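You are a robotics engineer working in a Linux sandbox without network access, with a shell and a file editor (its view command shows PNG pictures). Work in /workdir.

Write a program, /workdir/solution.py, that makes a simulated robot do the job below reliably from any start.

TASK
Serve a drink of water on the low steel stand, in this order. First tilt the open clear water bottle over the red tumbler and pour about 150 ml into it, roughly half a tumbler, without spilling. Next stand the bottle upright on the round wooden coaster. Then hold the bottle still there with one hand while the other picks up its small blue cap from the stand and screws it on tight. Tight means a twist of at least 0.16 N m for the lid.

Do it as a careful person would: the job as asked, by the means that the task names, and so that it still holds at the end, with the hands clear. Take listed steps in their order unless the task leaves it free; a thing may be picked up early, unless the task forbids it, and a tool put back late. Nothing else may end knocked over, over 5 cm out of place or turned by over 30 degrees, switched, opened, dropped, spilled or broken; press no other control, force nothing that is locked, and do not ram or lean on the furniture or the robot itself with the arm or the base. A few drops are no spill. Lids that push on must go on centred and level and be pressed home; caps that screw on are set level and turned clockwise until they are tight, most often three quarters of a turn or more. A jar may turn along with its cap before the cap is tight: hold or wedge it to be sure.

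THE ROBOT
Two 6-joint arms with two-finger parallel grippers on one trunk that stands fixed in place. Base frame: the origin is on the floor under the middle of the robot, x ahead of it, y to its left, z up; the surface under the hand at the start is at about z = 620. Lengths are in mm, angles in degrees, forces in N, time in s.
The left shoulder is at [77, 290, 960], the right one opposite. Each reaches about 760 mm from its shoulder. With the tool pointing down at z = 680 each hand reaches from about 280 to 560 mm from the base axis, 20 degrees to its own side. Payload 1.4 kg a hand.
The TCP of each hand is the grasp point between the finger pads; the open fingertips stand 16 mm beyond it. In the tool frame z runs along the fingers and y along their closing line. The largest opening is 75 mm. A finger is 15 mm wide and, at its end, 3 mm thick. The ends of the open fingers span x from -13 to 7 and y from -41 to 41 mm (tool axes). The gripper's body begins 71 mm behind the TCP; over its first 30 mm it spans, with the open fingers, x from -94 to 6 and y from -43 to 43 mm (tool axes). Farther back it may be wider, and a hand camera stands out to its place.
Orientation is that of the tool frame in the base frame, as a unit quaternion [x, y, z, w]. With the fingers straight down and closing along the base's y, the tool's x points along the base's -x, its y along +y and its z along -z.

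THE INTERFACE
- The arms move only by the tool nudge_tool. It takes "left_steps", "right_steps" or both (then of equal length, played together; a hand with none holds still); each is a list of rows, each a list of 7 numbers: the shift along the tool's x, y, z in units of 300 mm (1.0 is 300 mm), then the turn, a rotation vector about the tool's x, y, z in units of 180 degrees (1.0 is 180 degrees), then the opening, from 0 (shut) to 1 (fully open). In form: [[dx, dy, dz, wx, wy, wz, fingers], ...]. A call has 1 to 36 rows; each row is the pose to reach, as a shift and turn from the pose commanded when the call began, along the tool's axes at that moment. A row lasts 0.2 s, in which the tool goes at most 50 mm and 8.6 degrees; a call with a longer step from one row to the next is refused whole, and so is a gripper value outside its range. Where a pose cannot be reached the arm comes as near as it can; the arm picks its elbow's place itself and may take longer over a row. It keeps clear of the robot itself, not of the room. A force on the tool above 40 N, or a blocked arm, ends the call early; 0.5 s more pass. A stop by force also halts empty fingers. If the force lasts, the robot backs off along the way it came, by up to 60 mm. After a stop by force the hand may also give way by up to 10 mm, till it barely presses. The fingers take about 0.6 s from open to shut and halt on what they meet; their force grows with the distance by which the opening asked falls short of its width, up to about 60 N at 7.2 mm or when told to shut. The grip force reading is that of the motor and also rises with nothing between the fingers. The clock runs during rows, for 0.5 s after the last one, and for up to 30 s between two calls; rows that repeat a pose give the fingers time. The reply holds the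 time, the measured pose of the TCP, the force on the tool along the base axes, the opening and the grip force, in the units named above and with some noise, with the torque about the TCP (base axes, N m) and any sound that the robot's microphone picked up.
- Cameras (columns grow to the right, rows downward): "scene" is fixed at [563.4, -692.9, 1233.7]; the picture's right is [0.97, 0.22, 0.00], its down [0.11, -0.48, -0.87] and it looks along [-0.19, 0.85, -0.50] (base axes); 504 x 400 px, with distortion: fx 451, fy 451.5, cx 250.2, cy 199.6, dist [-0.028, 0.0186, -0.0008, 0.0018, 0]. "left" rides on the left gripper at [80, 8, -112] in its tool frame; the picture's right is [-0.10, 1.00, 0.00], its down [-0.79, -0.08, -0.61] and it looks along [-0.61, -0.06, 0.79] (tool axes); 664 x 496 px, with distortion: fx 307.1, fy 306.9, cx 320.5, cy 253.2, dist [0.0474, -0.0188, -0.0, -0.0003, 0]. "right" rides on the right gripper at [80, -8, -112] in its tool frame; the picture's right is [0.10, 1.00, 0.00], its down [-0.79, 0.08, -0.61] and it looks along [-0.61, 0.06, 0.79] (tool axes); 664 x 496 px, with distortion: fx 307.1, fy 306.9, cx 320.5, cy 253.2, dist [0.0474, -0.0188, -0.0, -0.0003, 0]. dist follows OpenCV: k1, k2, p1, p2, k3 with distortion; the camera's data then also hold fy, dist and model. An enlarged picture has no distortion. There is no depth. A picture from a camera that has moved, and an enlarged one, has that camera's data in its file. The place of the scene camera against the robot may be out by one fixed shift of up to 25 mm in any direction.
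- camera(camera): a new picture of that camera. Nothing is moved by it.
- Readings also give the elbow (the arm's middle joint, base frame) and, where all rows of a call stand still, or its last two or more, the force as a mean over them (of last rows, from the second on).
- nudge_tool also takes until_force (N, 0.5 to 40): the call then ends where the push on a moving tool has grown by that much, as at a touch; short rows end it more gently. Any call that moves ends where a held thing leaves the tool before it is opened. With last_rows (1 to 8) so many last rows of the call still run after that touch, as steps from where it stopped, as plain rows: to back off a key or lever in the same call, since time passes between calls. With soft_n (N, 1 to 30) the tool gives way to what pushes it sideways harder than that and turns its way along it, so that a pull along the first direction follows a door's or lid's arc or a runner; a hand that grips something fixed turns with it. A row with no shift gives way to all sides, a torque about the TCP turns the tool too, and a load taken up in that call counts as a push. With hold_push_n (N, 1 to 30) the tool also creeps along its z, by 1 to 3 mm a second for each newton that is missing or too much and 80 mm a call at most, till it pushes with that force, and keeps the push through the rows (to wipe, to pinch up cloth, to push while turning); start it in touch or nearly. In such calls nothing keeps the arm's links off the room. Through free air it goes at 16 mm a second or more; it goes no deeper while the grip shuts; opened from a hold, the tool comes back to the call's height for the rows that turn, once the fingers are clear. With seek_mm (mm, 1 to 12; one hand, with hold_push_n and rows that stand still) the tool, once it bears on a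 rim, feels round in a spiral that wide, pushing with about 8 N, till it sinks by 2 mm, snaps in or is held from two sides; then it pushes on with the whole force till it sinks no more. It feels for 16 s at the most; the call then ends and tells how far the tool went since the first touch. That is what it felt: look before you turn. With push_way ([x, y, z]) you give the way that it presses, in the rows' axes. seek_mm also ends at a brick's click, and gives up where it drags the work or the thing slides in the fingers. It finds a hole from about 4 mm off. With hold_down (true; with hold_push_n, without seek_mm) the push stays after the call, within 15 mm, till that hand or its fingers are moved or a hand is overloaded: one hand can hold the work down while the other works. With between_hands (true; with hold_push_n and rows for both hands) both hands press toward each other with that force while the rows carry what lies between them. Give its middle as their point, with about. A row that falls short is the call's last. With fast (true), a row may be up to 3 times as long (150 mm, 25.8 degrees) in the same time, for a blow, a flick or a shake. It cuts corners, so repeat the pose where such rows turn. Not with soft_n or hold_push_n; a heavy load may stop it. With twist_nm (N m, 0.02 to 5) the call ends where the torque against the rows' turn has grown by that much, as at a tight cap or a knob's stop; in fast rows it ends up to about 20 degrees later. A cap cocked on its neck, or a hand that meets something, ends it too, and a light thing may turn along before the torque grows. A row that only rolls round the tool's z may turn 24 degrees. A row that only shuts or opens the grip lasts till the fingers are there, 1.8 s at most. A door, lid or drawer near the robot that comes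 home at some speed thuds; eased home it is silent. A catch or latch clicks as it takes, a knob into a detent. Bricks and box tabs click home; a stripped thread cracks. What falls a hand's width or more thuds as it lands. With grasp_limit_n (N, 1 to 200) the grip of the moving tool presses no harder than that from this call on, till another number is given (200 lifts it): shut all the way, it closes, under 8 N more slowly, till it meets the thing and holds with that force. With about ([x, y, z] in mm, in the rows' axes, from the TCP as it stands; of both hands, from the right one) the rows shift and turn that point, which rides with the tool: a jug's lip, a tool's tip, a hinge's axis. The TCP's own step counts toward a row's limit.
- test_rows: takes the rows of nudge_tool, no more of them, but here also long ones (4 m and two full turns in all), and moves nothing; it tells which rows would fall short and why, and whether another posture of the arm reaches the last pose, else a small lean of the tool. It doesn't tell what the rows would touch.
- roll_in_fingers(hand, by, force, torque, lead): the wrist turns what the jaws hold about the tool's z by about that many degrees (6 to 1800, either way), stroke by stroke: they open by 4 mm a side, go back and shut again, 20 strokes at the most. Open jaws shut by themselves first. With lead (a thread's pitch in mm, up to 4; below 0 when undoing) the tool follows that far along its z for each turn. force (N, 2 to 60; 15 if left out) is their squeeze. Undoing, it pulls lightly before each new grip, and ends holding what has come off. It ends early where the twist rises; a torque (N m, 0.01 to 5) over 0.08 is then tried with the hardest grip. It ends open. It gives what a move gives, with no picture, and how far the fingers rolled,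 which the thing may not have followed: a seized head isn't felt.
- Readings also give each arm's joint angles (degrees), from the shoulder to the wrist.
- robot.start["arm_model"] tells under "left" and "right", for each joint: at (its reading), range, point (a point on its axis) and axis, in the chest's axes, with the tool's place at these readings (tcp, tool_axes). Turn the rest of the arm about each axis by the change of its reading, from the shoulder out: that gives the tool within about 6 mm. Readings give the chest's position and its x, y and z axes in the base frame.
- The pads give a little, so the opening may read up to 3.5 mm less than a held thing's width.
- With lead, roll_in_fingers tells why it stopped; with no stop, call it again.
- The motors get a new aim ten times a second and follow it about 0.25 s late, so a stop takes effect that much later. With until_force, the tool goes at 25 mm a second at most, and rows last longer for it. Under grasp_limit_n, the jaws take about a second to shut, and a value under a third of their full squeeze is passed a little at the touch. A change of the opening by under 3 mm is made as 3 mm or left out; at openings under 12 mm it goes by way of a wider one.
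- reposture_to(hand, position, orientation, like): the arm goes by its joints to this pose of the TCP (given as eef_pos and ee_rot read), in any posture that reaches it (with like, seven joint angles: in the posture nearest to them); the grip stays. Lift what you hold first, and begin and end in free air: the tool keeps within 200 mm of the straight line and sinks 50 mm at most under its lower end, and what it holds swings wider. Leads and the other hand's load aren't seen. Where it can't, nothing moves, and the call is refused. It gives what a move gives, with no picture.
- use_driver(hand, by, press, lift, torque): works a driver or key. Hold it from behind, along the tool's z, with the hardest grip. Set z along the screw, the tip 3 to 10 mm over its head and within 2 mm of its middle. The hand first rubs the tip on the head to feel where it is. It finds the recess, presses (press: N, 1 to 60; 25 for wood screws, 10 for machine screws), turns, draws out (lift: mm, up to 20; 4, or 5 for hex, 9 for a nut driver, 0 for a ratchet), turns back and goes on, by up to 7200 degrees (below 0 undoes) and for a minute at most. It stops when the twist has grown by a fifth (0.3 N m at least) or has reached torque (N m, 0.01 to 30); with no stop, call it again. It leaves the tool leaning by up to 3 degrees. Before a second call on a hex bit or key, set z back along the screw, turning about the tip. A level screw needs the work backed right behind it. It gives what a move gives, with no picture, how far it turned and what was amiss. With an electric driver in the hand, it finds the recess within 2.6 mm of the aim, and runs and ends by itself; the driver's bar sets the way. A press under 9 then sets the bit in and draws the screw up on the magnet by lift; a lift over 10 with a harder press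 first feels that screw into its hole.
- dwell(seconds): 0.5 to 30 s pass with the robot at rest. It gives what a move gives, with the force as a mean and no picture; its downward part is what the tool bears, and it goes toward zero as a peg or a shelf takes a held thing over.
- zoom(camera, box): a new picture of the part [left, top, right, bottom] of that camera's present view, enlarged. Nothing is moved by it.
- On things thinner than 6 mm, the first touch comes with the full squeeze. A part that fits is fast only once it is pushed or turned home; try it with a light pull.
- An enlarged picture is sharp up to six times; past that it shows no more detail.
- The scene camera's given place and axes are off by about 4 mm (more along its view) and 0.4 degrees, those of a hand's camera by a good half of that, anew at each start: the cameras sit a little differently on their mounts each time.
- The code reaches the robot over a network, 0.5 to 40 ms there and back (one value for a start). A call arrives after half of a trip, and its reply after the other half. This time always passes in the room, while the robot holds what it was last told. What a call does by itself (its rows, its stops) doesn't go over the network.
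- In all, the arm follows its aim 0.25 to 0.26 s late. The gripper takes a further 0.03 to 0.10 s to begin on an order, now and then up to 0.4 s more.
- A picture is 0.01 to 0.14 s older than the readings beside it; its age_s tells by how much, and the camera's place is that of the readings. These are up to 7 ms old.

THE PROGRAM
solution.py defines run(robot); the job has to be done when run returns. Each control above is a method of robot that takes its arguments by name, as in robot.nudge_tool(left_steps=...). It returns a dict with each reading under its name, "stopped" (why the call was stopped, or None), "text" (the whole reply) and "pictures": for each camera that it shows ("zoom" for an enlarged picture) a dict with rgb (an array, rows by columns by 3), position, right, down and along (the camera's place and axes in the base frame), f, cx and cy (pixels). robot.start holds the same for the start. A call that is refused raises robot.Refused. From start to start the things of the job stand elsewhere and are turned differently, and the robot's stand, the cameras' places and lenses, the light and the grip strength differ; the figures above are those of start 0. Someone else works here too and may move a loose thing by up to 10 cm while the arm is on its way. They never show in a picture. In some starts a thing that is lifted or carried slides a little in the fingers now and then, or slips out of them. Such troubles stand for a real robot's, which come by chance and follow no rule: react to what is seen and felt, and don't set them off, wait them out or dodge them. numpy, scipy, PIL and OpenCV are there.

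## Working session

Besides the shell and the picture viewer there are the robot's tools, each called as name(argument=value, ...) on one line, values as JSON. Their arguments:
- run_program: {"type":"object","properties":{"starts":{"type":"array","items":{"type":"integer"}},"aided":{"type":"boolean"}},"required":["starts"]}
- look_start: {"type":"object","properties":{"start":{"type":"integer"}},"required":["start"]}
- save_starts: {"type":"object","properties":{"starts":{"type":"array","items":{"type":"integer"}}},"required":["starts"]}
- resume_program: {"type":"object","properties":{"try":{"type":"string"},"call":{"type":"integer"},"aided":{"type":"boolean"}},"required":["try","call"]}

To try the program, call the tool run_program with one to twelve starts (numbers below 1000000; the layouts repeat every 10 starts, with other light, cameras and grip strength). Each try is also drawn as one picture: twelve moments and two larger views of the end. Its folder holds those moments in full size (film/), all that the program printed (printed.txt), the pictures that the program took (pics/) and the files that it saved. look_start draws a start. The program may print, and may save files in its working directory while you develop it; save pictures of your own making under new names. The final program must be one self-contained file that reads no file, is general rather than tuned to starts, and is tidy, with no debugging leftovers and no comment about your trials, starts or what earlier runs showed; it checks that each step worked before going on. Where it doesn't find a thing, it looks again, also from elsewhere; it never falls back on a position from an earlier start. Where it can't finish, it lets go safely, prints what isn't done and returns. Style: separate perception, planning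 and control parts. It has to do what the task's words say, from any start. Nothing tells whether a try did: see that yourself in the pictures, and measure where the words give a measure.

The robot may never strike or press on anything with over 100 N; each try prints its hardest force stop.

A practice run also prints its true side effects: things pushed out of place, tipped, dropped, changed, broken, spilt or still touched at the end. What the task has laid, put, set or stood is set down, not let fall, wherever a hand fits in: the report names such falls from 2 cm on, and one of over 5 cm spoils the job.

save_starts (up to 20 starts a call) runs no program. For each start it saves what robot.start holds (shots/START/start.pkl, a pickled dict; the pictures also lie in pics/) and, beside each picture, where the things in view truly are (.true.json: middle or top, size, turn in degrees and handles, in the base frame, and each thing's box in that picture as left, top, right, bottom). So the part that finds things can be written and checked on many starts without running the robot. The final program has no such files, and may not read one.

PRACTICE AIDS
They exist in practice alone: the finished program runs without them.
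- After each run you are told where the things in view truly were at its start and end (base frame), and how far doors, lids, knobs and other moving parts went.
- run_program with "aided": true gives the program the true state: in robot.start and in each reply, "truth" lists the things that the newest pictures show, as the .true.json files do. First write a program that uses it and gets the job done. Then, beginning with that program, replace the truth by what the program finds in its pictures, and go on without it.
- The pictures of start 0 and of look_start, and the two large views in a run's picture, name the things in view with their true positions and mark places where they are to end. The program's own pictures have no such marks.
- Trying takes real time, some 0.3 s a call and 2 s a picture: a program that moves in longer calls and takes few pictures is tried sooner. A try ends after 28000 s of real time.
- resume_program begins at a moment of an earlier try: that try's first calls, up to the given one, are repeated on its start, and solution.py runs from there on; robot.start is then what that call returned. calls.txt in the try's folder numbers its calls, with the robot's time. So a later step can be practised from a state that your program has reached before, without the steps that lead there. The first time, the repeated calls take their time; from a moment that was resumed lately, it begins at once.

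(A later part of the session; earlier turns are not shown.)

```bash
cd /workdir; ls; ls dev; ls runs/012_start10 runs/012_start10/pics | head -100; wc -l dev/*.py
```

```text
dev
pics
runs
shots
solution.py
start0
__pycache__
ak.py
cal1.py
cal2.pkl
cal2.py
cal3.py
chk.py
chk2.py
ctl.py
exp.py
kin.py
lib.py
mont.py
search0.py
sheet.py
util.py
vis.py
runs/012_start10:
calls.txt
film
film.png
pics
printed.txt
solution.py

runs/012_start10/pics:
000_left.json
000_left.png
000_right.json
000_right.png
000_scene.json
000_scene.png
004_right.json
004_right.png
005_zoom.json
005_zoom.png
008_left.json
008_left.png
009_zoom.json
009_zoom.png
010_zoom.json
010_zoom.png
011_zoom.json
011_zoom.png
012_zoom.json
012_zoom.png
013_zoom.json
013_zoom.png
017_left.json
017_left.png
018_zoom.json
018_zoom.png
019_zoom.json
019_zoom.png
021_left.json
021_left.png
026_left.json
026_left.png
031_left.json
031_left.png
039_zoom.json
039_zoom.png
041_zoom.json
041_zoom.png
043_zoom.json
043_zoom.png
046_zoom.json
046_zoom.png
048_zoom.json
048_zoom.png
050_zoom.json
050_zoom.png
053_zoom.json
053_zoom.png
055_zoom.json
055_zoom.png
057_zoom.json
057_zoom.png
060_zoom.json
060_zoom.png
062_zoom.json
062_zoom.png
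064_zoom.json
064_zoom.png
067_zoom.json
067_zoom.png
069_zoom.json
069_zoom.png
071_zoom.json
071_zoom.png
074_zoom.json
074_zoom.png
076_zoom.json
076_zoom.png
078_zoom.json
078_zoom.png
079_left.json
079_left.png
080_right.json
080_right.png
081_scene.json
081_scene.png
089_zoom.json
089_zoom.png
090_left.json
090_left.png
   32 dev/ak.py
   13 dev/cal1.py
   19 dev/cal2.py
   35 dev/cal3.py
   22 dev/chk.py
   12 dev/chk2.py
   85 dev/ctl.py
   39 dev/exp.py
   35 dev/kin.py
   54 dev/lib.py
   11 dev/mont.py
   19 dev/search0.py
    9 dev/sheet.py
    6 dev/util.py
  140 dev/vis.py
  531 total
```

```bash
cd /workdir; cat dev/ak.py dev/ctl.py; cat solution.py
```

```text
import numpy as np
from scipy.spatial.transform import Rotation as Rot
LIM=np.array([[-148,173],[-88,118],[2,175],[-88,88],[2,178],[-118,118]],float)
UP,FA,FB,L4,TX,TZ,R2=264.,245.,60.,74.,44.,166.3,20.
FORE=np.hypot(FA,FB); FANG=np.arctan2(FB,FA)
def rx(a): c,s=np.cos(a),np.sin(a); return np.array([[1,0,0],[0,c,-s],[0,s,c]])
def ry(a): c,s=np.cos(a),np.sin(a); return np.array([[c,0,s],[0,1,0],[-s,0,c]])
def rz(a): c,s=np.cos(a),np.sin(a); return np.array([[c,-s,0],[s,c,0],[0,0,1]])
def fk(h,q):
    s=1 if h=='left' else -1
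    a=np.radians(q); B=rz(-s*a[0]); sh=np.array([60,300*s,960.])+B@[R2,0,0]
    el=sh+B@ry(a[1])@[0,0,UP]; p3=a[1]+a[2]-np.pi/2
    wr=el+B@ry(p3)@[FA,0,FB]; R4=B@ry(p3+a[3]); W=wr+R4@[L4,0,0]
    R=R4@rz(s*(a[4]-np.pi/2))@rx(-s*a[5])@ry(np.pi/2)
    return W+R@[TX,0,TZ],R
def ik(h,p,R):
    s=1 if h=='left' else -1
    W=p-R@[TX,0,TZ]; d=W-[60,300*s,960.]; az=np.arctan2(d[1],d[0]); M=rz(-az)@R@ry(-np.pi/2)
    yaw=np.arcsin(np.clip(M[1,0],-1,1)); pit=np.arctan2(-M[2,0],M[0,0]); roll=np.arctan2(-M[1,2],M[1,1])
    r=np.hypot(d[0],d[1])-R2-L4*np.cos(pit); z=d[2]+L4*np.sin(pit); D=np.hypot(r,z)
    c=(UP**2+D*D-FORE**2)/(2*UP*D)
    if abs(c)>1: return None
    q2=np.pi/2-np.arctan2(z,r)-np.arccos(c)
    p3=FANG-np.arctan2(z-UP*np.cos(q2),r-UP*np.sin(q2))
    return np.degrees([-s*az,q2,p3-q2+np.pi/2,pit-p3,s*yaw+np.pi/2,-s*roll])
if __name__=='__main__':
    from kin import load
    A=load(3); rng=np.random.default_rng(0); np.set_printoptions(precision=2,suppress=True)
    for h in A:
        for _ in range(4):
            q=rng.uniform([-40,0,40,-80,20,-100],[60,70,150,80,160,100]); p,R=A[h].fk(q); p2,R2_=fk(h,q)
            print(p-p2,np.degrees(Rot.from_matrix(R@R2_.T).as_rotvec()),ik(h,p2,R2_)-q)
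import numpy as np
from scipy.spatial.transform import Rotation as Rot
from ak import *
from kin import side
np.set_printoptions(precision=1,suppress=True,linewidth=200)
KP=np.array([80,80,80,10,10,10.])
def band(q):
    a=np.radians(q); p3=a[1]+a[2]-np.pi/2; el=UP*np.sin(a[1]); wr=el+FA*np.cos(p3)+FB*np.sin(p3)+L4*np.cos(p3+a[3])
    return np.array([.2,np.clip(.13+.001*(el+wr),.2,.75),.28,.2,.2,.2])
def rotvec(R): return Rot.from_matrix(R).as_rotvec()
def rotm(v): return Rot.from_rotvec(v).as_matrix()
def jac(h,q):
    p,R=fk(h,q); Jm=np.zeros((6,6))
    for i in range(6):
        d=np.zeros(6); d[i]=0.01; p2,R2=fk(h,q+d); Jm[:,i]=np.r_[p2-p,np.degrees(rotvec(R2@R.T))]/0.01
    return Jm
class Hand:
    def __init__(s,bot,h):
        s.b=bot; s.h=h; s.read(); s.cmd=s.q.copy(); s.bias=np.zeros(6); s.grip=1.0; s.load=0; s.com=np.zeros(3)
    def read(s):
        r=s.b.last; q=np.array(r[s.h+'_joint angles'])[[0,1,3,4,5,6]]; p=np.array(r[s.h+'_eef_pos'])
        Jp=jac(s.h,q)[:3]; s.q=q+Jp.T@np.linalg.solve(Jp@Jp.T+4*np.eye(3),p-fk(s.h,q)[0])
        s.p,s.R=fk(s.h,s.q); s.F=np.array(r.get(s.h+'_mean force',r[s.h+'_ft_force'])); s.T=np.array(r[s.h+'_torque']); s.w=r[s.h+'_grip_width']
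    def send(s,cmds,**kw):
        p0,R0=fk(s.h,s.cmd); rows=[]
        for c in cmds:
            p,R=fk(s.h,c); rows.append([float(x) for x in (*(R0.T@(p-p0)/300),*(rotvec(R0.T@R)/np.pi),s.grip)])
        s.b.do('nudge_tool',**{s.h+'_steps':rows},**kw); s.cmd=np.array(cmds[-1])
        if s.b.last['stopped']: print('STOP',s.b.last['stopped']); s.cmd=s.q.copy()
    def sag(s,q):
        if not s.load: return np.zeros(6)
        Jm=jac(s.h,q); R=fk(s.h,q)[1]; F=np.array([0,0,s.load])
        return np.degrees((np.degrees(Jm[:3].T@F)+Jm[3:].T@np.cross(R@s.com,F))*1e-3/KP)
    def follow(s,path,learn=True,**kw):
        """path: joint targets, one a row"""
        q0=s.q.copy(); Bd=band(s.q); lead=np.clip(s.cmd-s.q-s.bias-s.sag(s.q),-Bd,Bd); prev=s.q; cmds=[]
        for q in path:
            Bd=band(q); lead=np.clip(lead+4*(q-prev),-Bd,Bd); prev=q; cmds.append(q+s.bias+lead+s.sag(q))
        s.send(cmds,**kw)
        if learn and not s.b.last['stopped']:
            e=s.cmd-s.q-s.sag(s.q); moved=(np.abs(s.q-q0)>0.15)&(np.abs(lead)>0.99*Bd)
            s.bias=np.where(moved,s.bias+0.6*(e-lead-s.bias),np.clip(s.bias,e-Bd*1.1,e+Bd*1.1))
    def err(s,p,R): return s.p-p,np.degrees(rotvec(s.R@R.T))
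    def line(s,p,R,step=25,turn=5,pivot=np.zeros(3),**kw):
        w=rotvec(R@s.R.T); a=s.p+s.R@pivot; b=p+R@pivot
        n=int(max(1,np.ceil(1.5*np.linalg.norm(p-s.p)/step-0.4),np.ceil(1.5*np.degrees(np.linalg.norm(w))/turn-0.4))); n=min(n,36)
        u=np.arange(1,n+1)/n; u=u*u*(3-2*u)
        s.follow([ik(s.h,a+(b-a)*k-rotm(w*k)@s.R@pivot,rotm(w*k)@s.R) for k in u],**kw)
    def go(s,p,R,tol=1.5,tries=4,tag='',**kw):
        p=np.array(p,float); log=[]
        for i in range(tries):
            s.line(p,R,**kw); e,a=s.err(p,R); log.append(round(float(np.linalg.norm(e)),1))
            if np.linalg.norm(e)<tol and np.linalg.norm(a)<1: break
        print(tag,s.h,'errs',log,'bias',s.bias,'t',s.b.last['time_s'])
    def joint(s,p,R,step=30,**kw):
        p=np.array(p,float); q1=ik(s.h,p,R); q0=s.q; n=2
        assert q1 is not None and (q1>LIM[:,0]).all() and (q1<LIM[:,1]).all(),q1
        while True:
            u=np.arange(n+1)/n; u=u*u*(3-2*u); Q=[q0+(q1-q0)*k for k in u]; P=[fk(s.h,q) for q in Q]
            if all(np.linalg.norm(a[0]-b[0])<step and np.linalg.norm(rotvec(a[1]@b[1].T))<0.11 for a,b in zip(P,P[1:])): break
            n+=1
        for i in range(1,n+1,36): s.follow(Q[i:i+36])
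        s.go(p,R,**kw)
    def fingers(s,g,n=4,**kw):
        s.grip=g; s.send([s.cmd]*n,**kw); print('fingers',s.h,s.w,s.b.last[s.h+'_gripper_force'],'F',s.F,s.T.tolist())
class Bot:
    def __init__(s,robot):
        s.r=robot; s.last=robot.start
        if 'left_eef_pos' not in s.last: s.last=robot.dwell(seconds=0.5)
        s.L=Hand(s,'left'); s.Rt=Hand(s,'right'); s.hand={'left':s.L,'right':s.Rt}
    def do(s,name,**kw):
        s.last=getattr(s.r,name)(**kw); s.L.read(); s.Rt.read(); return s.last
    def truth(s,r=None): return {t['name']:t for t in (r or s.last).get('truth',[])}
    def show(s,r=None):
        for n,t in s.truth(r).items(): print('     ',n,{k:v for k,v in t.items() if k not in('name','size','box')})
    def zoom(s,c,P,half):
        if c=='scene':
            p=s.r.start['pictures']['scene'] if 'scene' in s.r.start.get('pictures',{}) else s.scene
            X=np.array([p['right'],p['down'],p['along']])@(np.array(P)-p['position']); f,cx,cy,W,H=p['f'],p['cx'],p['cy'],504,400
        else:
            h=s.hand[c]; t,Rc=CAM[c]; X=Rc@(h.R.T@(np.array(P)-h.p)-t); f,cx,cy,W,H=307,320.5,253,664,496
        u,v=cx+f*X[0]/X[2],cy+f*X[1]/X[2]; hv=f*half/X[2]; hu=hv*W/H
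        return s.r.zoom(camera=c,box=[int(max(0,u-hu)),int(max(0,v-hv)),int(min(W,u+hu)),int(min(H,v+hv))])
CAM={'left':(np.array([80,8,-112.]),np.array([[-0.10,1,0],[-0.79,-0.08,-0.61],[-0.61,-0.06,0.79]])),
     'right':(np.array([80,-8,-112.]),np.array([[0.10,1,0],[-0.79,0.08,-0.61],[-0.61,0.06,0.79]]))}
import sys; sys.path.insert(0,'/workdir/dev')
from exp import *
def run(robot):
    b=Exp(robot); L,Rt=b.L,b.Rt; B=b.pos['bottle']; U=b.pos['tumbler']; N=list(NM.values())
    yaw=np.degrees(np.arctan2(B[1]-300,B[0]-60))
    R=side(yaw,28); G=B+[0,0,92]-side(yaw,0)[:,2]*3
    Rt.joint([520,-150,830],side(65,42),tries=1); SR,_,_=b.look(Rt,N,['tumbler'])
    L.joint(G-R[:,2]*85+[0,0,60],side(yaw,38),tries=1); b.look(L,N,N)
    L.go(*b.want(L,G-R[:,2]*60,side(yaw,32))); b.look(L,N,['bottle'])
    L.go(*b.want(L,G-R[:,2]*25,R)); b.look(L,N)
    L.go(*b.want(L,G,R),tries=2)
    p,Rr=b.true(L); foot,R0=Rr.T@(B-p),Rr.T@side(yaw,90)@ry(np.pi)
    L.fingers(0,n=6,grasp_limit_n=60); hb=b.held(L,'bottle',foot,R0)
    p0,R1=L.p.copy(),L.R.copy(); L.com=hb.world(np.array([0,0,88.]))
    for k in (2.5,5):
        L.load=k; L.line(p0+[0,0,1],R1,learn=False)
    L.go(p0+[0,0,20],R1,step=8,tries=1); print(b.bt())
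    L.go(p0+[0,0,60],R1,step=15,tries=1); print(b.bt()); hb=b.held(L,'bottle',foot,R0)
    rad=np.degrees(np.arctan2(U[1]-300,U[0]-60)); az=rad-75; spin=rad-25
    d=np.array([np.cos(np.radians(az)),np.sin(np.radians(az)),0])
    def pose(t):
        Rb=tilt(az,t); Rw=Rb@side(spin,90)@ry(np.pi)
        z=max(762,620+213*np.cos(np.radians(t))+17*np.sin(np.radians(t))+22)
        lip=np.r_[U[:2],z]-d*np.interp(t,[0,45,90],[60,17,15]); ft=lip-Rb@(d*13+[0,0,213])
        Rh=Rw@hb.R.T; return b.want(L,ft-Rh@hb.x[:3],Rh)
    L.go(*pose(0),step=20,tries=1); print(b.bt())
    for t in (15,30,40): L.go(*pose(t),step=15,tries=1); print(t,b.bt())
    for t in (45,50,55,60,64,68,72,75,78):
        L.line(*pose(t),step=6,turn=1.2); b.zoomon(Rt,SR,U+[0,0,100],115); print(t,b.bt(),b.bt('tumbler'),b.last['text'].count('sound'))
        b.do('dwell',seconds=2); b.zoomon(Rt,SR,U+[0,0,60],75)
    robot.camera(camera='left'); robot.camera(camera='right'); robot.camera(camera='scene')
    for t in (70,60,45,30,15,0): L.line(*pose(t),step=15)
    print(b.bt()); b.zoomon(Rt,SR,U+[0,0,60],75); hb=b.held(L,'bottle',foot,R0)
```

```bash
cd /workdir; cat dev/vis.py dev/exp.py dev/search0.py dev/util.py dev/mont.py dev/sheet.py; sed -n 1,60p dev/kin.py
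```

```text
import numpy as np, cv2
from scipy.spatial.transform import Rotation as Rot
def rotvec(R): return Rot.from_matrix(R).as_rotvec()
def rotm(v): return cv2.Rodrigues(np.asarray(v,float))[0]
def unit(v): return v/np.linalg.norm(v,axis=-1,keepdims=True)
# (kind, colour, circles (radius,height), least step)
SHAPES={
 'coaster':[('hull','wood',[(47.6,0),(47.7,4.5)],0.06)],
 'cap':[('hull','blue',[(15.5,0),(15.25,11),(14.25,12.5)],0.08)],
 'tumbler':[('hull','red',[(27.8,-0.5),(35.4,114.5)],0.12)],
 'bottle':[('ring','blue',[(15.6,196.2),(15.7,200)],0.05),('below','blue',[(32.3,62.2)],0.05),('above','blue',[(32.2,111.1)],0.05)],
}
CHANNELS={'blue':(2,1),'red':(0,1),'wood':(1,2)}
class View:
    def __init__(s,pic):
        s.rgb=pic['rgb']; s.h,s.w=s.rgb.shape[:2]
        s.f=np.array([pic['f'],pic.get('fy',pic['f'])],float); s.c=np.array([pic['cx'],pic['cy']],float)-0.5
        s.dist=np.array(pic.get('dist',np.zeros(5)),float)
        s.axes=Rot.from_matrix([pic['right'],pic['down'],pic['along']]).as_matrix(); s.pos=np.array(pic['position'],float)
        s.img=cv2.GaussianBlur(s.rgb.astype(np.float32),(0,0),0.6); s.maps={}
    def colour(s,name):
        if name not in s.maps:
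            a,b=(s.img[...,i] for i in CHANNELS[name]); s.maps[name]=(a-b)/(a+b+16)
        return s.maps[name]
    def pixel(s,X):
        z=np.maximum(X[...,2],1); x,y=X[...,0]/z,X[...,1]/z; r2=np.minimum(x*x+y*y,3); k1,k2,p1,p2,k3=s.dist
        g=1+r2*(k1+r2*(k2+r2*k3))
        return np.stack([x*g+2*p1*x*y+p2*(r2+2*x*x),y*g+p1*(r2+2*y*y)+2*p2*x*y],-1)*s.f+s.c
    def sample(s,m,uv):
        sh=uv.shape[:-1]; uv=uv.reshape(-1,sh[-1],2).astype(np.float32)
        return cv2.remap(m,uv[...,0],uv[...,1],cv2.INTER_LINEAR,borderMode=cv2.BORDER_CONSTANT,borderValue=float('nan')).reshape(sh)
class Sight:
    """pictures from one camera pose; x = shift(3), turn(3) about pivot"""
    def __init__(s,views,pivot,x=None,sig=(5,5,5,.06,.06,.06)):
        s.views=views; s.pivot=np.array(pivot,float); s.x=np.zeros(6) if x is None else np.array(x,float); s.x0=s.x.copy(); s.sig=np.array(sig,float)
    def to_cam(s,v,P): return (((P-s.pivot-s.x[:3])@rotm(s.x[3:]))+s.pivot-v.pos)@v.axes.T
    def eye(s,v): return rotm(s.x[3:])@(v.pos-s.pivot)+s.pivot+s.x[:3]
    def project(s,v,P): return v.pixel(s.to_cam(v,P))
class Body:
    def __init__(s,name,foot,sig=(50,50,.2,.002,.002),R0=np.eye(3)):
        s.name=name; s.x=np.r_[foot,0,0].astype(float); s.x0=s.x.copy(); s.sig=np.array(sig,float); s.R0=R0
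    @property
    def R(s): return s.R0@rotm([*s.x[3:],0])
    def world(s,P): return P@s.R.T+s.x[:3]
    def local(s,P): return (P-s.x[:3])@s.R
def circle(r,z,a): return np.stack([r*np.cos(a),r*np.sin(a),z+0*a],-1)
def outline(sight,v,body,part,n=48):
    kind,_,rings,_=part; eye=body.local(sight.eye(v)); az=np.arctan2(eye[1],eye[0])
    pr=lambda P: sight.project(v,body.world(P))
    if kind in('above','below'):
        r,z=rings[0]; half=0.93*np.arccos(min(1,r/np.hypot(*eye[:2]))); a=az+np.linspace(-half,half,n//2)
        P=circle(r,z,a); uv=pr(P); t=unit(pr(circle(r,z,a+.01))-uv+1e-9); N=np.c_[t[:,1],-t[:,0]]
        out=pr(P+[0,0,1 if kind=='above' else -1])-uv
        return P,uv,N*np.sign((N*out).sum(1))[:,None]
    a=az+np.linspace(0,2*np.pi,72,endpoint=False); Q=np.vstack([circle(r,z,a) for r,z in rings]); uv=pr(Q)
    k=cv2.convexHull(uv.astype(np.float32),returnPoints=False)[:,0]; k=np.r_[k,k[0]]
    seg=np.diff(uv[k],axis=0); ln=np.linalg.norm(seg,axis=1)+1e-9; cum=np.r_[0,np.cumsum(ln)]
    at=(np.arange(n)+.5)/n*cum[-1]; i=np.searchsorted(cum,at)-1; w=((at-cum[i])/ln[i])[:,None]
    P=Q[k[i]]*(1-w)+Q[k[i+1]]*w; t=seg[i]/ln[i,None]; N=np.c_[t[:,1],-t[:,0]]; p=pr(P)
    N*=np.sign((N*(p-uv.mean(0))).sum(1))[:,None]
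    if kind=='ring':
        t=unit(eye[:2]); keep=(P[:,:2]@t>0)|(np.abs(P[:,:2]@[t[1],-t[0]])>13.5); return P[keep],p[keep],N[keep]
    return P,p,N
def edges(v,part,uv,N,reach):
    d=np.arange(-reach-2,reach+2.01,0.5); pts=uv[:,None]+d[None,:,None]*N[:,None]; T=np.c_[-N[:,1],N[:,0]][:,None]
    prof=sum(v.sample(v.colour(part[1]),pts+k*T) for k in(-1,0,1))/3
    g=np.nan_to_num(prof[:,:-6]-prof[:,6:]); fine=np.nan_to_num(prof[:,2:-4]-prof[:,4:-2]); dd=d[3:-3]
    i=np.argmax((fine*np.exp(-0.5*(dd/(1.2*reach))**2))[:,1:-1],1)+1; r=np.arange(len(uv))
    a,b,c=fine[r,i-1],fine[r,i],fine[r,i+1]; off=dd[i]+0.5*np.clip(0.5*(a-c)/np.minimum(a-2*b+c,-1e-6),-1,1)
    hit=uv+off[:,None]*N; outside=v.sample(v.img[...,1],(hit+2.5*N)[None])[0]
    ok=(np.maximum(g[r,i],2*b)>part[3])&(b>=a)&(b>=c)&(outside>0)
    return hit,ok
def solve(items,res,it=4):
    for _ in range(it):
        def f(): return res()
        r=f(); cols=[]
        for o in items:
            for i in range(len(o.x)):
                h=1e-3*min(o.sig[i],1); o.x[i]+=h; cols.append((f()-r)/h); o.x[i]-=h
        Jm=np.array(cols).T; w=1/(1+(r/1.0)**2)
        sig=np.concatenate([o.sig for o in items]); dx0=np.concatenate([o.x-o.x0 for o in items])
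        H=Jm.T@(Jm*w[:,None])*0.3+np.diag(1/sig**2); dx=-np.linalg.solve(H,Jm.T@(w*r)*0.3+dx0/sig**2); k=0
        for o in items: o.x+=dx[k:k+len(o.x)]; k+=len(o.x)
    return np.linalg.inv(H)
def gather(sights,bodies,reach):
    M=[]
    for s in sights:
        for v in s.views:
            for b in bodies:
                X=s.to_cam(v,b.x[:3]+b.R[:,2]*50)
                if X[2]<40: continue
                px=v.f[0]/X[2]
                for j,part in enumerate(SHAPES[b.name]):
                    P,uv,N=outline(s,v,b,part)
                    if not ((uv>0)&(uv<[v.w,v.h])).all(1).any(): continue
                    rr=max(1.5,reach*px); hit,ok=edges(v,part,uv,N,rr)
                    if ok.sum()>=5: M.append((s,v,b,j,P[ok],hit[ok],N[ok],max(0.5,0.25*rr)))
    return M
def residual(M): return np.concatenate([((s.project(v,b.world(P))-hit)*N).sum(1)/sg for s,v,b,j,P,hit,N,sg in M])
def fit(sights,bodies,reaches=(12,6,3,1.5),extra=[]):
    for reach in reaches:
        M=gather(sights,bodies,reach); C=solve(sights+bodies,lambda:residual(M))
    return M,C
def draw(s,v,bodies,M=(),scale=1):
    im=cv2.resize(v.rgb,None,fx=scale,fy=scale,interpolation=cv2.INTER_CUBIC).copy()
    for b in bodies:
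        for part in SHAPES[b.name]:
            for p in outline(s,v,b,part)[1]: cv2.circle(im,tuple(int(x) for x in np.clip((p+.5)*scale,-9999,9999)),1,(0,255,0),-1)
    for s2,v2,b,j,P,hit,N,sg in M:
        if v2 is v:
            for p in hit: im[min(int((p[1]+.5)*scale),im.shape[0]-1),min(int((p[0]+.5)*scale),im.shape[1]-1)]=(255,255,0)
    return im
MEMBER={'blue':(0.035,0.09),'red':(0.08,0.15),'wood':(0.06,0.08)}
def member(v,name):
    key='m'+name
    if key not in v.maps:
        m=v.colour(name)
        if name=='red': m=m-np.maximum(v.colour('wood'),0)
        m=m-np.median(m[::8,::8]).clip(-.08,.08)
        v.maps[key]=np.pad(np.clip((m-MEMBER[name][0])/MEMBER[name][1],0,1),200)
    return v.maps[key]
def response(s,v,body,part,win):
    P,uv,N=outline(s,v,body,part,32); px=v.f[0]/max(50,s.to_cam(v,body.world(P.mean(0)))[2])
    din=px*(0.15*part[2][0][0] if part[0]=='hull' else 1.2); dout=max(2,din)+(px*2.5 if part[0]!='hull' else 0)
    m=member(v,part[1]); out=np.zeros((2*win+1,2*win+1),np.float32)
    def patch(p):
        x,y=np.rint(p).astype(int)+200-win
        return m[y:y+2*win+1,x:x+2*win+1] if 0<=x<m.shape[1]-2*win-1 and 0<=y<m.shape[0]-2*win-1 else np.float32(0)
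    for p,n in zip(uv,N): out+=patch(p-din*n)*(1-patch(p+dout*n))
    return out/len(uv),P,uv,px
def match(s,v,body,win,slack=5):
    R=[response(s,v,body,part,win) for part in SHAPES[body.name]]
    k=int(np.ceil(slack*R[0][3])) if len(R)>1 else 0; K=np.ones((2*k+1,2*k+1),np.uint8)
    tot=sum(cv2.dilate(r[0],K)+0.1*r[0] for r in R)/len(R)/1.1
    y,x=np.unravel_index(np.argmax(tot),tot.shape); marks=[]
    for r,P,uv,px in R:
        y0,x0=max(0,y-k),max(0,x-k); sub=r[y0:y+k+1,x0:x+k+1]; dy,dx=np.unravel_index(np.argmax(sub),sub.shape)
        if sub.max()>0.2: marks.append((s,v,body,P[::4],uv[::4]+[x0+dx-win,y0+dy-win],1+3*px))
    return tot.max(),marks
def mark_res(marks): return np.concatenate([((s.project(v,b.world(P))-uv)/sg).ravel() for s,v,b,P,uv,sg in marks])
from ctl import *
from vis import *
from search0 import tilt
import pickle
NM={'water bottle':'bottle','tumbler':'tumbler','coaster':'coaster','lid':'cap'}
AIM={'bottle':[(85,45),(200,25)],'tumbler':[(57,70)],'coaster':[(2,55)],'cap':[(6,25)]}
class Exp(Bot):
    def __init__(s,robot):
        super().__init__(robot); s.pos={NM[n]:np.r_[t['centre'][:2],620.] for n,t in s.truth().items()}
        for H in s.hand.values(): H.te=np.zeros(3); H.Re=np.eye(3)
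    def true(s,H): return H.p+H.te,H.R@H.Re
    def want(s,H,p,R): return np.array(p)-H.te,R@H.Re.T
    def zoomon(s,H,S,P,half):
        v=S.views[0]; X=S.to_cam(v,P); u=v.pixel(X); hv=max(307*half/X[2],41.5); hu=hv*664/496
        if X[2]<30 or not(0<u[0]<664 and 0<u[1]<400) or hv>200: return None
        u=np.clip(u,[hu,hv],[664-hu,496-hv])
        S.views.append(View(s.r.zoom(camera=H.h,box=[int(u[0]-hu),int(u[1]-hv),int(u[0]+hu),int(u[1]+hv)])['pictures']['zoom'])); return S.views[-1]
    def look(s,H,names,zoom=(),free=()):
        r=s.r.camera(camera=H.h); v=View(r['pictures'][H.h])
        S=Sight([v],H.p,np.r_[H.te,rotvec(H.R@H.Re@H.R.T)],sig=(6,6,6,.04,.04,.04))
        B=[Body(n,s.pos[n],sig=(.5,.5,.1,.001,.001)) for n in names if n in s.pos]+list(free)
        for win in (45,20):
            ms=[match(S,v,b,win) for b in B]; marks=[m for sc,mm in ms if sc>0.25 for m in mm]
            solve([S]+B,lambda:mark_res(marks)/10); solve([S]+B,lambda:mark_res(marks))
        for b in B:
            if b.name in zoom:
                for z,half in AIM[b.name]: s.zoomon(H,S,b.world(np.array([0,0,z])),half)
        M,C=fit([S],B,(6,3,1.5)); H.te=S.x[:3].copy(); H.Re=H.R.T@rotm(S.x[3:])@H.R
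        print('look',H.h,np.array([m[0] for m in ms])*100,'te',H.te,'re',np.degrees(rotvec(H.Re)),'med %.2f'%np.median(abs(residual(M))))
        return S,B,M
    def held(s,H,name,foot,R0,sig=(3,3,15,.08,.08)):
        """pose in the tool frame"""
        v=View(s.r.camera(camera=H.h)['pictures'][H.h]); v.pos=H.R.T@(v.pos-H.p); v.axes=v.axes@H.R
        S=Sight([v],np.zeros(3),sig=[1e-3]*3+[1e-6]*3); b=Body(name,foot,sig,R0)
        sc,marks=match(S,v,b,70,slack=4); solve([b],lambda:mark_res(marks)/10); M,C=fit([S],[b],(6,3,1.5))
        g=b.local(np.zeros(3)); print('held',name,'%.2f'%sc,'tcp in thing',g,'lean',np.degrees(b.x[3:]),[len(m[4]) for m in M],'med %.2f'%np.median(abs(residual(M))))
        return b
    def bt(s,n='water bottle'):
        t=s.truth().get(n); return {k:v for k,v in t.items() if k not in('name','size')} if t else None
from ctl import *
def margin(h,p,R):
    q=ik(h,p,R)
    if q is None: return -99
    return min((q-LIM[:,0]).min(),(LIM[:,1]-q).min(),q[2]-25)
def tilt(az,t):
    a=np.radians(az); return rotm(np.radians(t)*np.array([-np.sin(a),np.cos(a),0]))
def pour_pose(T,az,yaw,t,th=30,g=85):
    Rb=tilt(az,t); R=Rb@side(yaw,th); d=np.array([np.cos(np.radians(az)),np.sin(np.radians(az)),0])
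    z=max(760,620+213*np.cos(np.radians(t))+17*np.sin(np.radians(t))+15)
    lip=np.r_[T,z]-15*d
    return lip-Rb@(d*13+[0,0,213-g]),R
if __name__=='__main__':
  for T in [(622,100),(430,133),(747,146),(701,43),(650,216)]:
    rad=np.degrees(np.arctan2(T[1]-300,T[0]-60)); print(T,round(rad))
    print('     ',' '.join(f'{y:4d}' for y in range(-120,121,15)))
    for az in range(-135,136,15):
        m=[min(margin('left',*pour_pose(T,rad+az,rad+y,t)) for t in (20,40,55,70,85,95)) for y in range(-120,121,15)]
        if max(m)>0: print(f'{az:5d}',' '.join(f'{x:4.0f}' if x>0 else '   .' for x in m))
import json,numpy as np,cv2
from PIL import Image
def loadpic(f):
    f=f[:-4] if f.endswith('.png') else f
    p=json.load(open(f+'.json')); p={k:(np.array(v) if isinstance(v,list) else v) for k,v in p.items()}
    p['rgb']=np.array(Image.open(f+'.png').convert('RGB')); return p
import sys
from PIL import Image, ImageDraw
# usage: mont.py out cols width files...
out,cols,w=sys.argv[1],int(sys.argv[2]),int(sys.argv[3]); fs=sys.argv[4:]
h=int(w*0.76); rows=(len(fs)+cols-1)//cols
M=Image.new('RGB',(w*cols,h*rows))
for i,f in enumerate(fs):
    im=Image.open(f).convert('RGB'); s=min(w/im.width,h/im.height); im=im.resize((int(im.width*s),int(im.height*s)),Image.LANCZOS)
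    ImageDraw.Draw(im).text((3,3),'/'.join(f.split('/')[-3::2]),fill=(255,255,0))
    M.paste(im,((i%cols)*w,(i//cols)*h))
M.save(out)
import numpy as np, cv2
from PIL import Image
def sheet(ims,cols,w,out='/tmp/m.png'):
    h=int(w*.75); W=np.zeros((h*((len(ims)+cols-1)//cols),w*cols,3),np.uint8)
    for i,im in enumerate(ims):
        k=min(w/im.shape[1],h/im.shape[0]); im=cv2.resize(im,(int(im.shape[1]*k),int(im.shape[0]*k)),interpolation=cv2.INTER_AREA if k<1 else cv2.INTER_CUBIC)
        if im.ndim==2: im=np.dstack([im]*3)
        W[(i//cols)*h:(i//cols)*h+im.shape[0],(i%cols)*w:(i%cols)*w+im.shape[1]]=im
    Image.fromarray(W).save(out)
import numpy as np, pickle
from scipy.spatial.transform import Rotation as Rot
J=[0,1,3,4,5,6]
class Arm:
    def __init__(s,m,chest=(0,0,960)):
        s.at=np.array(m['at'])[J]; s.ax=np.array(m['axis'])[J]; s.ax/=np.linalg.norm(s.ax,axis=1)[:,None]
        s.pt=np.array(m['point'])[J]+chest; s.rng=np.array(m['range'])[J]
        s.tcp=np.array(m['tcp'])+chest; s.R0=Rot.from_matrix(np.array(m['tool_axes']).T).as_matrix()
    def fk(s,q,full=False):
        R=np.eye(3); t=np.zeros(3); P=[];A=[]
        for i in range(6):
            P.append(R@s.pt[i]+t); A.append(R@s.ax[i])
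            Ri=Rot.from_rotvec(s.ax[i]*np.radians(q[i]-s.at[i])).as_matrix()
            t=R@(s.pt[i]-Ri@s.pt[i])+t; R=R@Ri
        p=R@s.tcp+t; Rt=R@s.R0
        return (p,Rt,np.array(P),np.array(A)) if full else (p,Rt)
    def ik(s,p,R,q0,it=60,margin=0):
        q=np.array(q0,float)
        for _ in range(it):
            pc,Rc,P,A=s.fk(q,True)
            e=np.r_[p-pc,200*Rot.from_matrix(R@Rc.T).as_rotvec()]
            if np.linalg.norm(e)<0.05: break
            Jm=np.vstack([np.cross(A,pc-P).T,200*A.T])
            dq=np.degrees(np.linalg.solve(Jm.T@Jm+25*np.eye(6),Jm.T@e))
            dq*=min(1,20/np.abs(dq).max())
            q=np.clip(q+dq,s.rng[:,0]+margin,s.rng[:,1]-margin)
        return q,np.linalg.norm(e)
def load(s=0):
    d=pickle.load(open(f'/workdir/shots/{s}/start.pkl','rb'))
    return {h:Arm(d['arm_model'][h]) for h in ('left','right')}
def side(yaw,pitch,roll=0):
    y,p=np.radians([yaw,pitch])
    z=np.array([np.cos(y)*np.cos(p),np.sin(y)*np.cos(p),-np.sin(p)])
    yy=np.array([-np.sin(y),np.cos(y),0]); x=np.cross(yy,z)
    return np.c_[x,yy,z]@Rot.from_euler('z',roll,degrees=True).as_matrix()
```

```bash
cd /workdir; cat runs/012_start10/printed.txt | cut -c1-260; P=runs/012_start10/pics; python3 dev/mont.py /tmp/m.png 4 420 $P/039_zoom.png $P/043_zoom.png $P/048_zoom.png $P/053_zoom.png $P/057_zoom.png $P/062_zoom.png $P/067_zoom.png $P/071_zoom.png $P/076_zoom.png $P/079_left.png $P/080_right.png $P/081_scene.png
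```

```text
 right errs [1.2] bias [ 0.  -0.1  0.   0.  -0.1  0.1] t 5.3
look right [86.8 75.3 21.9  0. ] te [ 0.4  2.2 -0.6] re [ 0.1 -1.  -0.4] med 0.35
 left errs [2.0] bias [-0.   0.  -0.1 -0.6  0.1 -0.1] t 10.0
look left [ 82.6  77.6  99.9 100. ] te [-3.6  6.  -4.1] re [ 1.   0.9 -0.1] med 0.40
 left errs [3.6, 1.1] bias [ 0.3 -0.  -0.  -0.3  0.6  0.1] t 12.7
look left [ 70.6  84.1 100.   99.7] te [-2.1  6.6 -5.3] re [1.  1.  0.2] med 0.44
 left errs [1.0] bias [ 0.1  0.1  0.  -0.4  0.4  0. ] t 14.2
look left [ 57.7  90.1 100.   99.7] te [-2.   7.1 -5.5] re [1.1 1.  0.2] med 0.33
 left errs [1.8, 1.3] bias [ 0.2 -0.1 -0.2  0.3  0.   0. ] t 16.1
fingers left 58.8 59.6 F [-0.8  0.5 -0.1] [-0.03, -0.15, 0.01]
held bottle 0.47 tcp in thing [-5.9  0.1 90.3] lean [-0.5  1.4] [22, 15] med 0.16
 left errs [1.6] bias [ 0.1 -0.2 -0.   0.4 -0.3  0. ] t 21.1
{'centre': [409.0, 91.0, 746.0], 'yaw': -17.0, 'tilt': 1, 'foot_top_z': [639.0, 854.0]}
 left errs [1.4] bias [ 0.1 -0.4  0.   0.9 -0.2  0. ] t 22.4
{'centre': [408.0, 89.0, 786.0], 'yaw': -17.0, 'tilt': 1, 'foot_top_z': [679.0, 894.0]}
held bottle 0.46 tcp in thing [-5.7 -0.5 90.1] lean [-0.4  1.4] [19, 16] med 0.25
 left errs [2.3] bias [-0.  -0.1 -0.3  0.8 -0.4  0. ] t 26.7
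{'centre': [623.0, 172.0, 750.0], 'yaw': -31.0, 'tilt': 2, 'foot_top_z': [643.0, 858.0]}
 left errs [4.3] bias [ 0.1 -0.3 -0.3  0.8 -0.1  0.1] t 28.2
15 {'centre': [623.0, 188.0, 748.0], 'yaw': -31.0, 'tilt': 13, 'foot_top_z': [635.0, 862.0]}
 left errs [2.5] bias [ 0.1 -0.4 -0.3  0.7  0.1 -0.1] t 29.8
30 {'centre': [624.0, 197.0, 747.0], 'yaw': -29.0, 'tilt': 28, 'foot_top_z': [632.0, 861.0]}
 left errs [5.0] bias [ 0.1 -0.1 -0.3  0.5  0.2  0.1] t 30.9
40 {'centre': [628.0, 201.0, 749.0], 'yaw': -27.0, 'tilt': 38, 'foot_top_z': [638.0, 859.0]}
45 {'centre': [626.0, 201.0, 740.0], 'yaw': -25.0, 'tilt': 43, 'foot_top_z': [633.0, 847.0]} {'centre': [627.0, 101.0, 678.0], 'yaw': -158.0, 'tilt': 0, 'foot_top_z': [620.0, 735.0]} 0
50 {'centre': [627.0, 205.0, 734.0], 'yaw': -24.0, 'tilt': 48, 'foot_top_z': [631.0, 838.0]} {'centre': [627.0, 101.0, 678.0], 'yaw': -158.0, 'tilt': 0, 'foot_top_z': [620.0, 735.0]} 0
55 {'centre': [630.0, 204.0, 733.0], 'yaw': -23.0, 'tilt': 52, 'foot_top_z': [634.0, 832.0]} {'centre': [627.0, 101.0, 678.0], 'yaw': -158.0, 'tilt': 0, 'foot_top_z': [620.0, 735.0]} 0
60 {'centre': [631.0, 199.0, 728.0], 'yaw': -23.0, 'tilt': 57, 'foot_top_z': [634.0, 822.0]} {'centre': [627.0, 101.0, 678.0], 'yaw': -158.0, 'tilt': 0, 'foot_top_z': [620.0, 735.0]} 0
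64 {'centre': [631.0, 201.0, 729.0], 'yaw': -22.0, 'tilt': 60, 'foot_top_z': [639.0, 820.0]} {'centre': [627.0, 101.0, 678.0], 'yaw': -158.0, 'tilt': 0, 'foot_top_z': [620.0, 735.0]} 0
68 {'centre': [630.0, 229.0, 735.0], 'yaw': -16.0, 'tilt': 68, 'foot_top_z': [655.0, 815.0]} {'centre': [627.0, 101.0, 678.0], 'yaw': -158.0, 'tilt': 0, 'foot_top_z': [620.0, 735.0]} 0
72 {'centre': [626.0, 231.0, 737.0], 'yaw': -14.0, 'tilt': 71, 'foot_top_z': [662.0, 811.0]} {'centre': [627.0, 101.0, 678.0], 'yaw': -158.0, 'tilt': 0, 'foot_top_z': [620.0, 735.0]} 0
75 {'centre': [626.0, 226.0, 740.0], 'yaw': -14.0, 'tilt': 73, 'foot_top_z': [668.0, 812.0]} {'centre': [627.0, 101.0, 678.0], 'yaw': -158.0, 'tilt': 0, 'foot_top_z': [620.0, 735.0]} 0
78 {'centre': [629.0, 222.0, 750.0], 'yaw': -13.0, 'tilt': 76, 'foot_top_z': [683.0, 817.0]} {'centre': [627.0, 101.0, 678.0], 'yaw': -158.0, 'tilt': 0, 'foot_top_z': [620.0, 735.0]} 0
{'centre': [622.0, 173.0, 747.0], 'yaw': -30.0, 'tilt': 1, 'foot_top_z': [640.0, 855.0]}
held bottle 0.44 tcp in thing [-5.6 -0.  90.1] lean [-0.4  1.9] [21, 16] med 0.22
```

View /tmp/m.png

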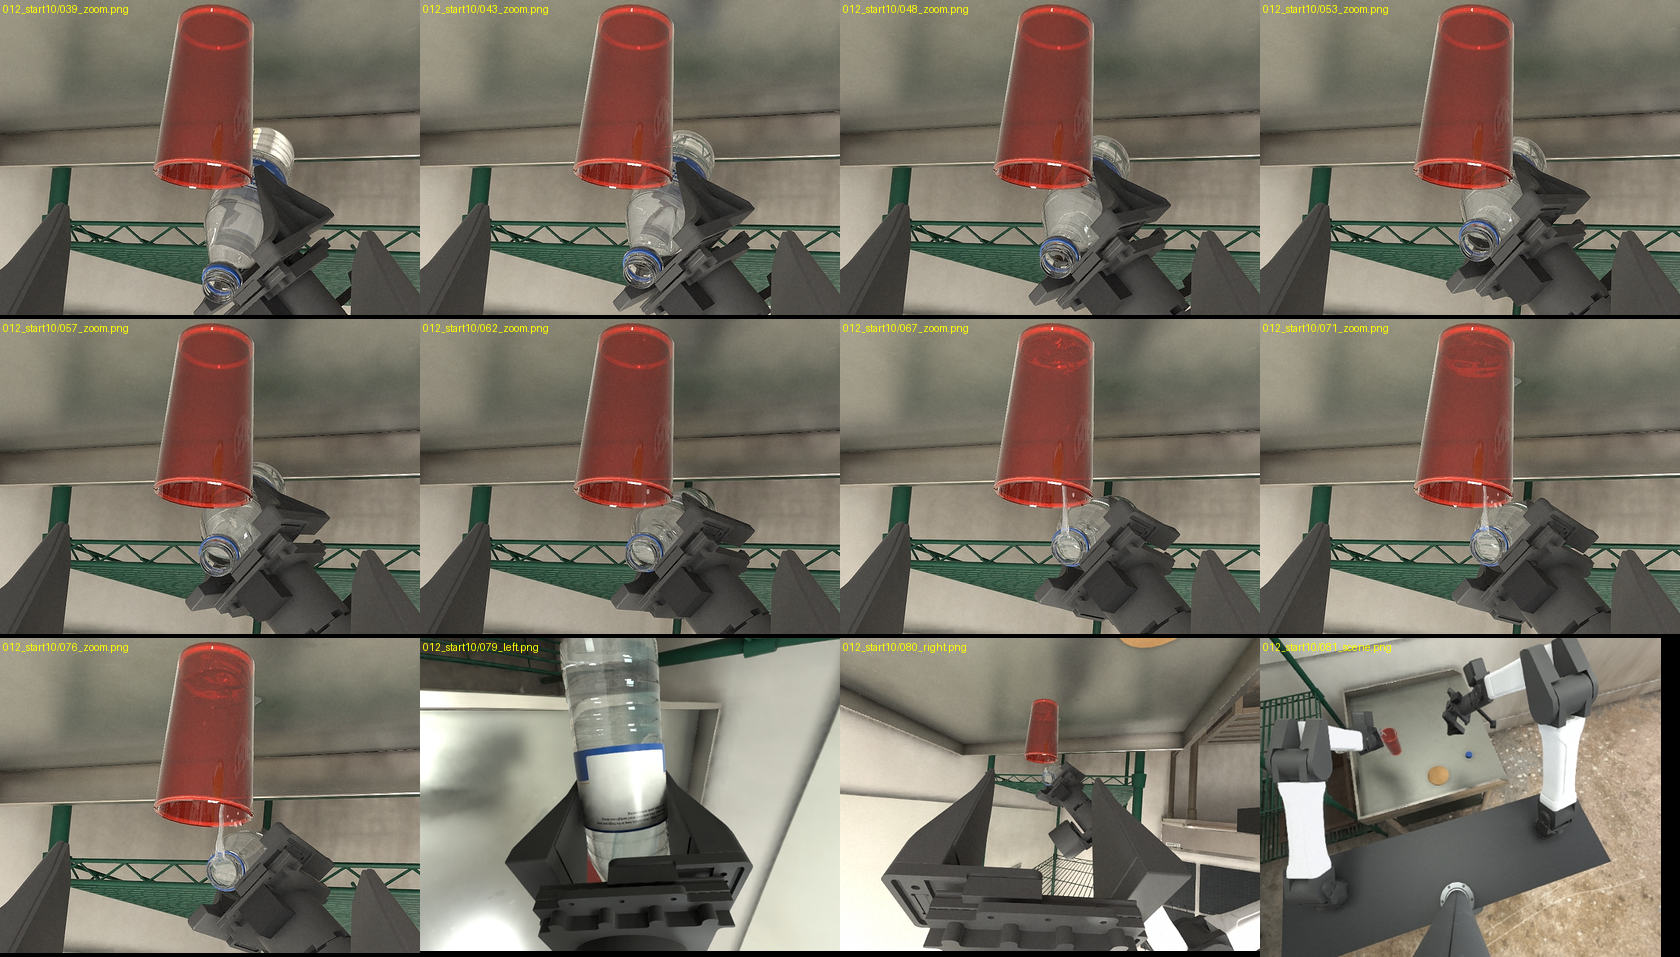

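```bash
cd /workdir; P=runs/012_start10/pics; python3 - <<'E'
import sys; sys.path.insert(0,'dev')
from sheet import sheet
from PIL import Image
import numpy as np
P='runs/012_start10/pics/'
ims=[np.array(Image.open(P+f'{k:03d}_zoom.png').convert('RGB'))[::-1,::-1] for k in (60,64,69,74,78,89)]
print(ims[0].shape)
ims=[i[:,i.shape[1]//4:3*i.shape[1]//4] for i in ims]
W=np.hstack(ims); Image.fromarray(W).save('/tmp/m.png'); print(W.shape)
ims=[np.array(Image.open(P+f'{k:03d}_zoom.png').convert('RGB'))[::-1,::-1] for k in (62,67,71,76)]
ims=[i[:,i.shape[1]//4:3*i.shape[1]//4] for i in ims]
W=np.hstack(ims); Image.fromarray(W).save('/tmp/m2.png'); print(W.shape)
E
```

```text
(498, 664, 3)
(498, 1992, 3)
(498, 1328, 3)
```

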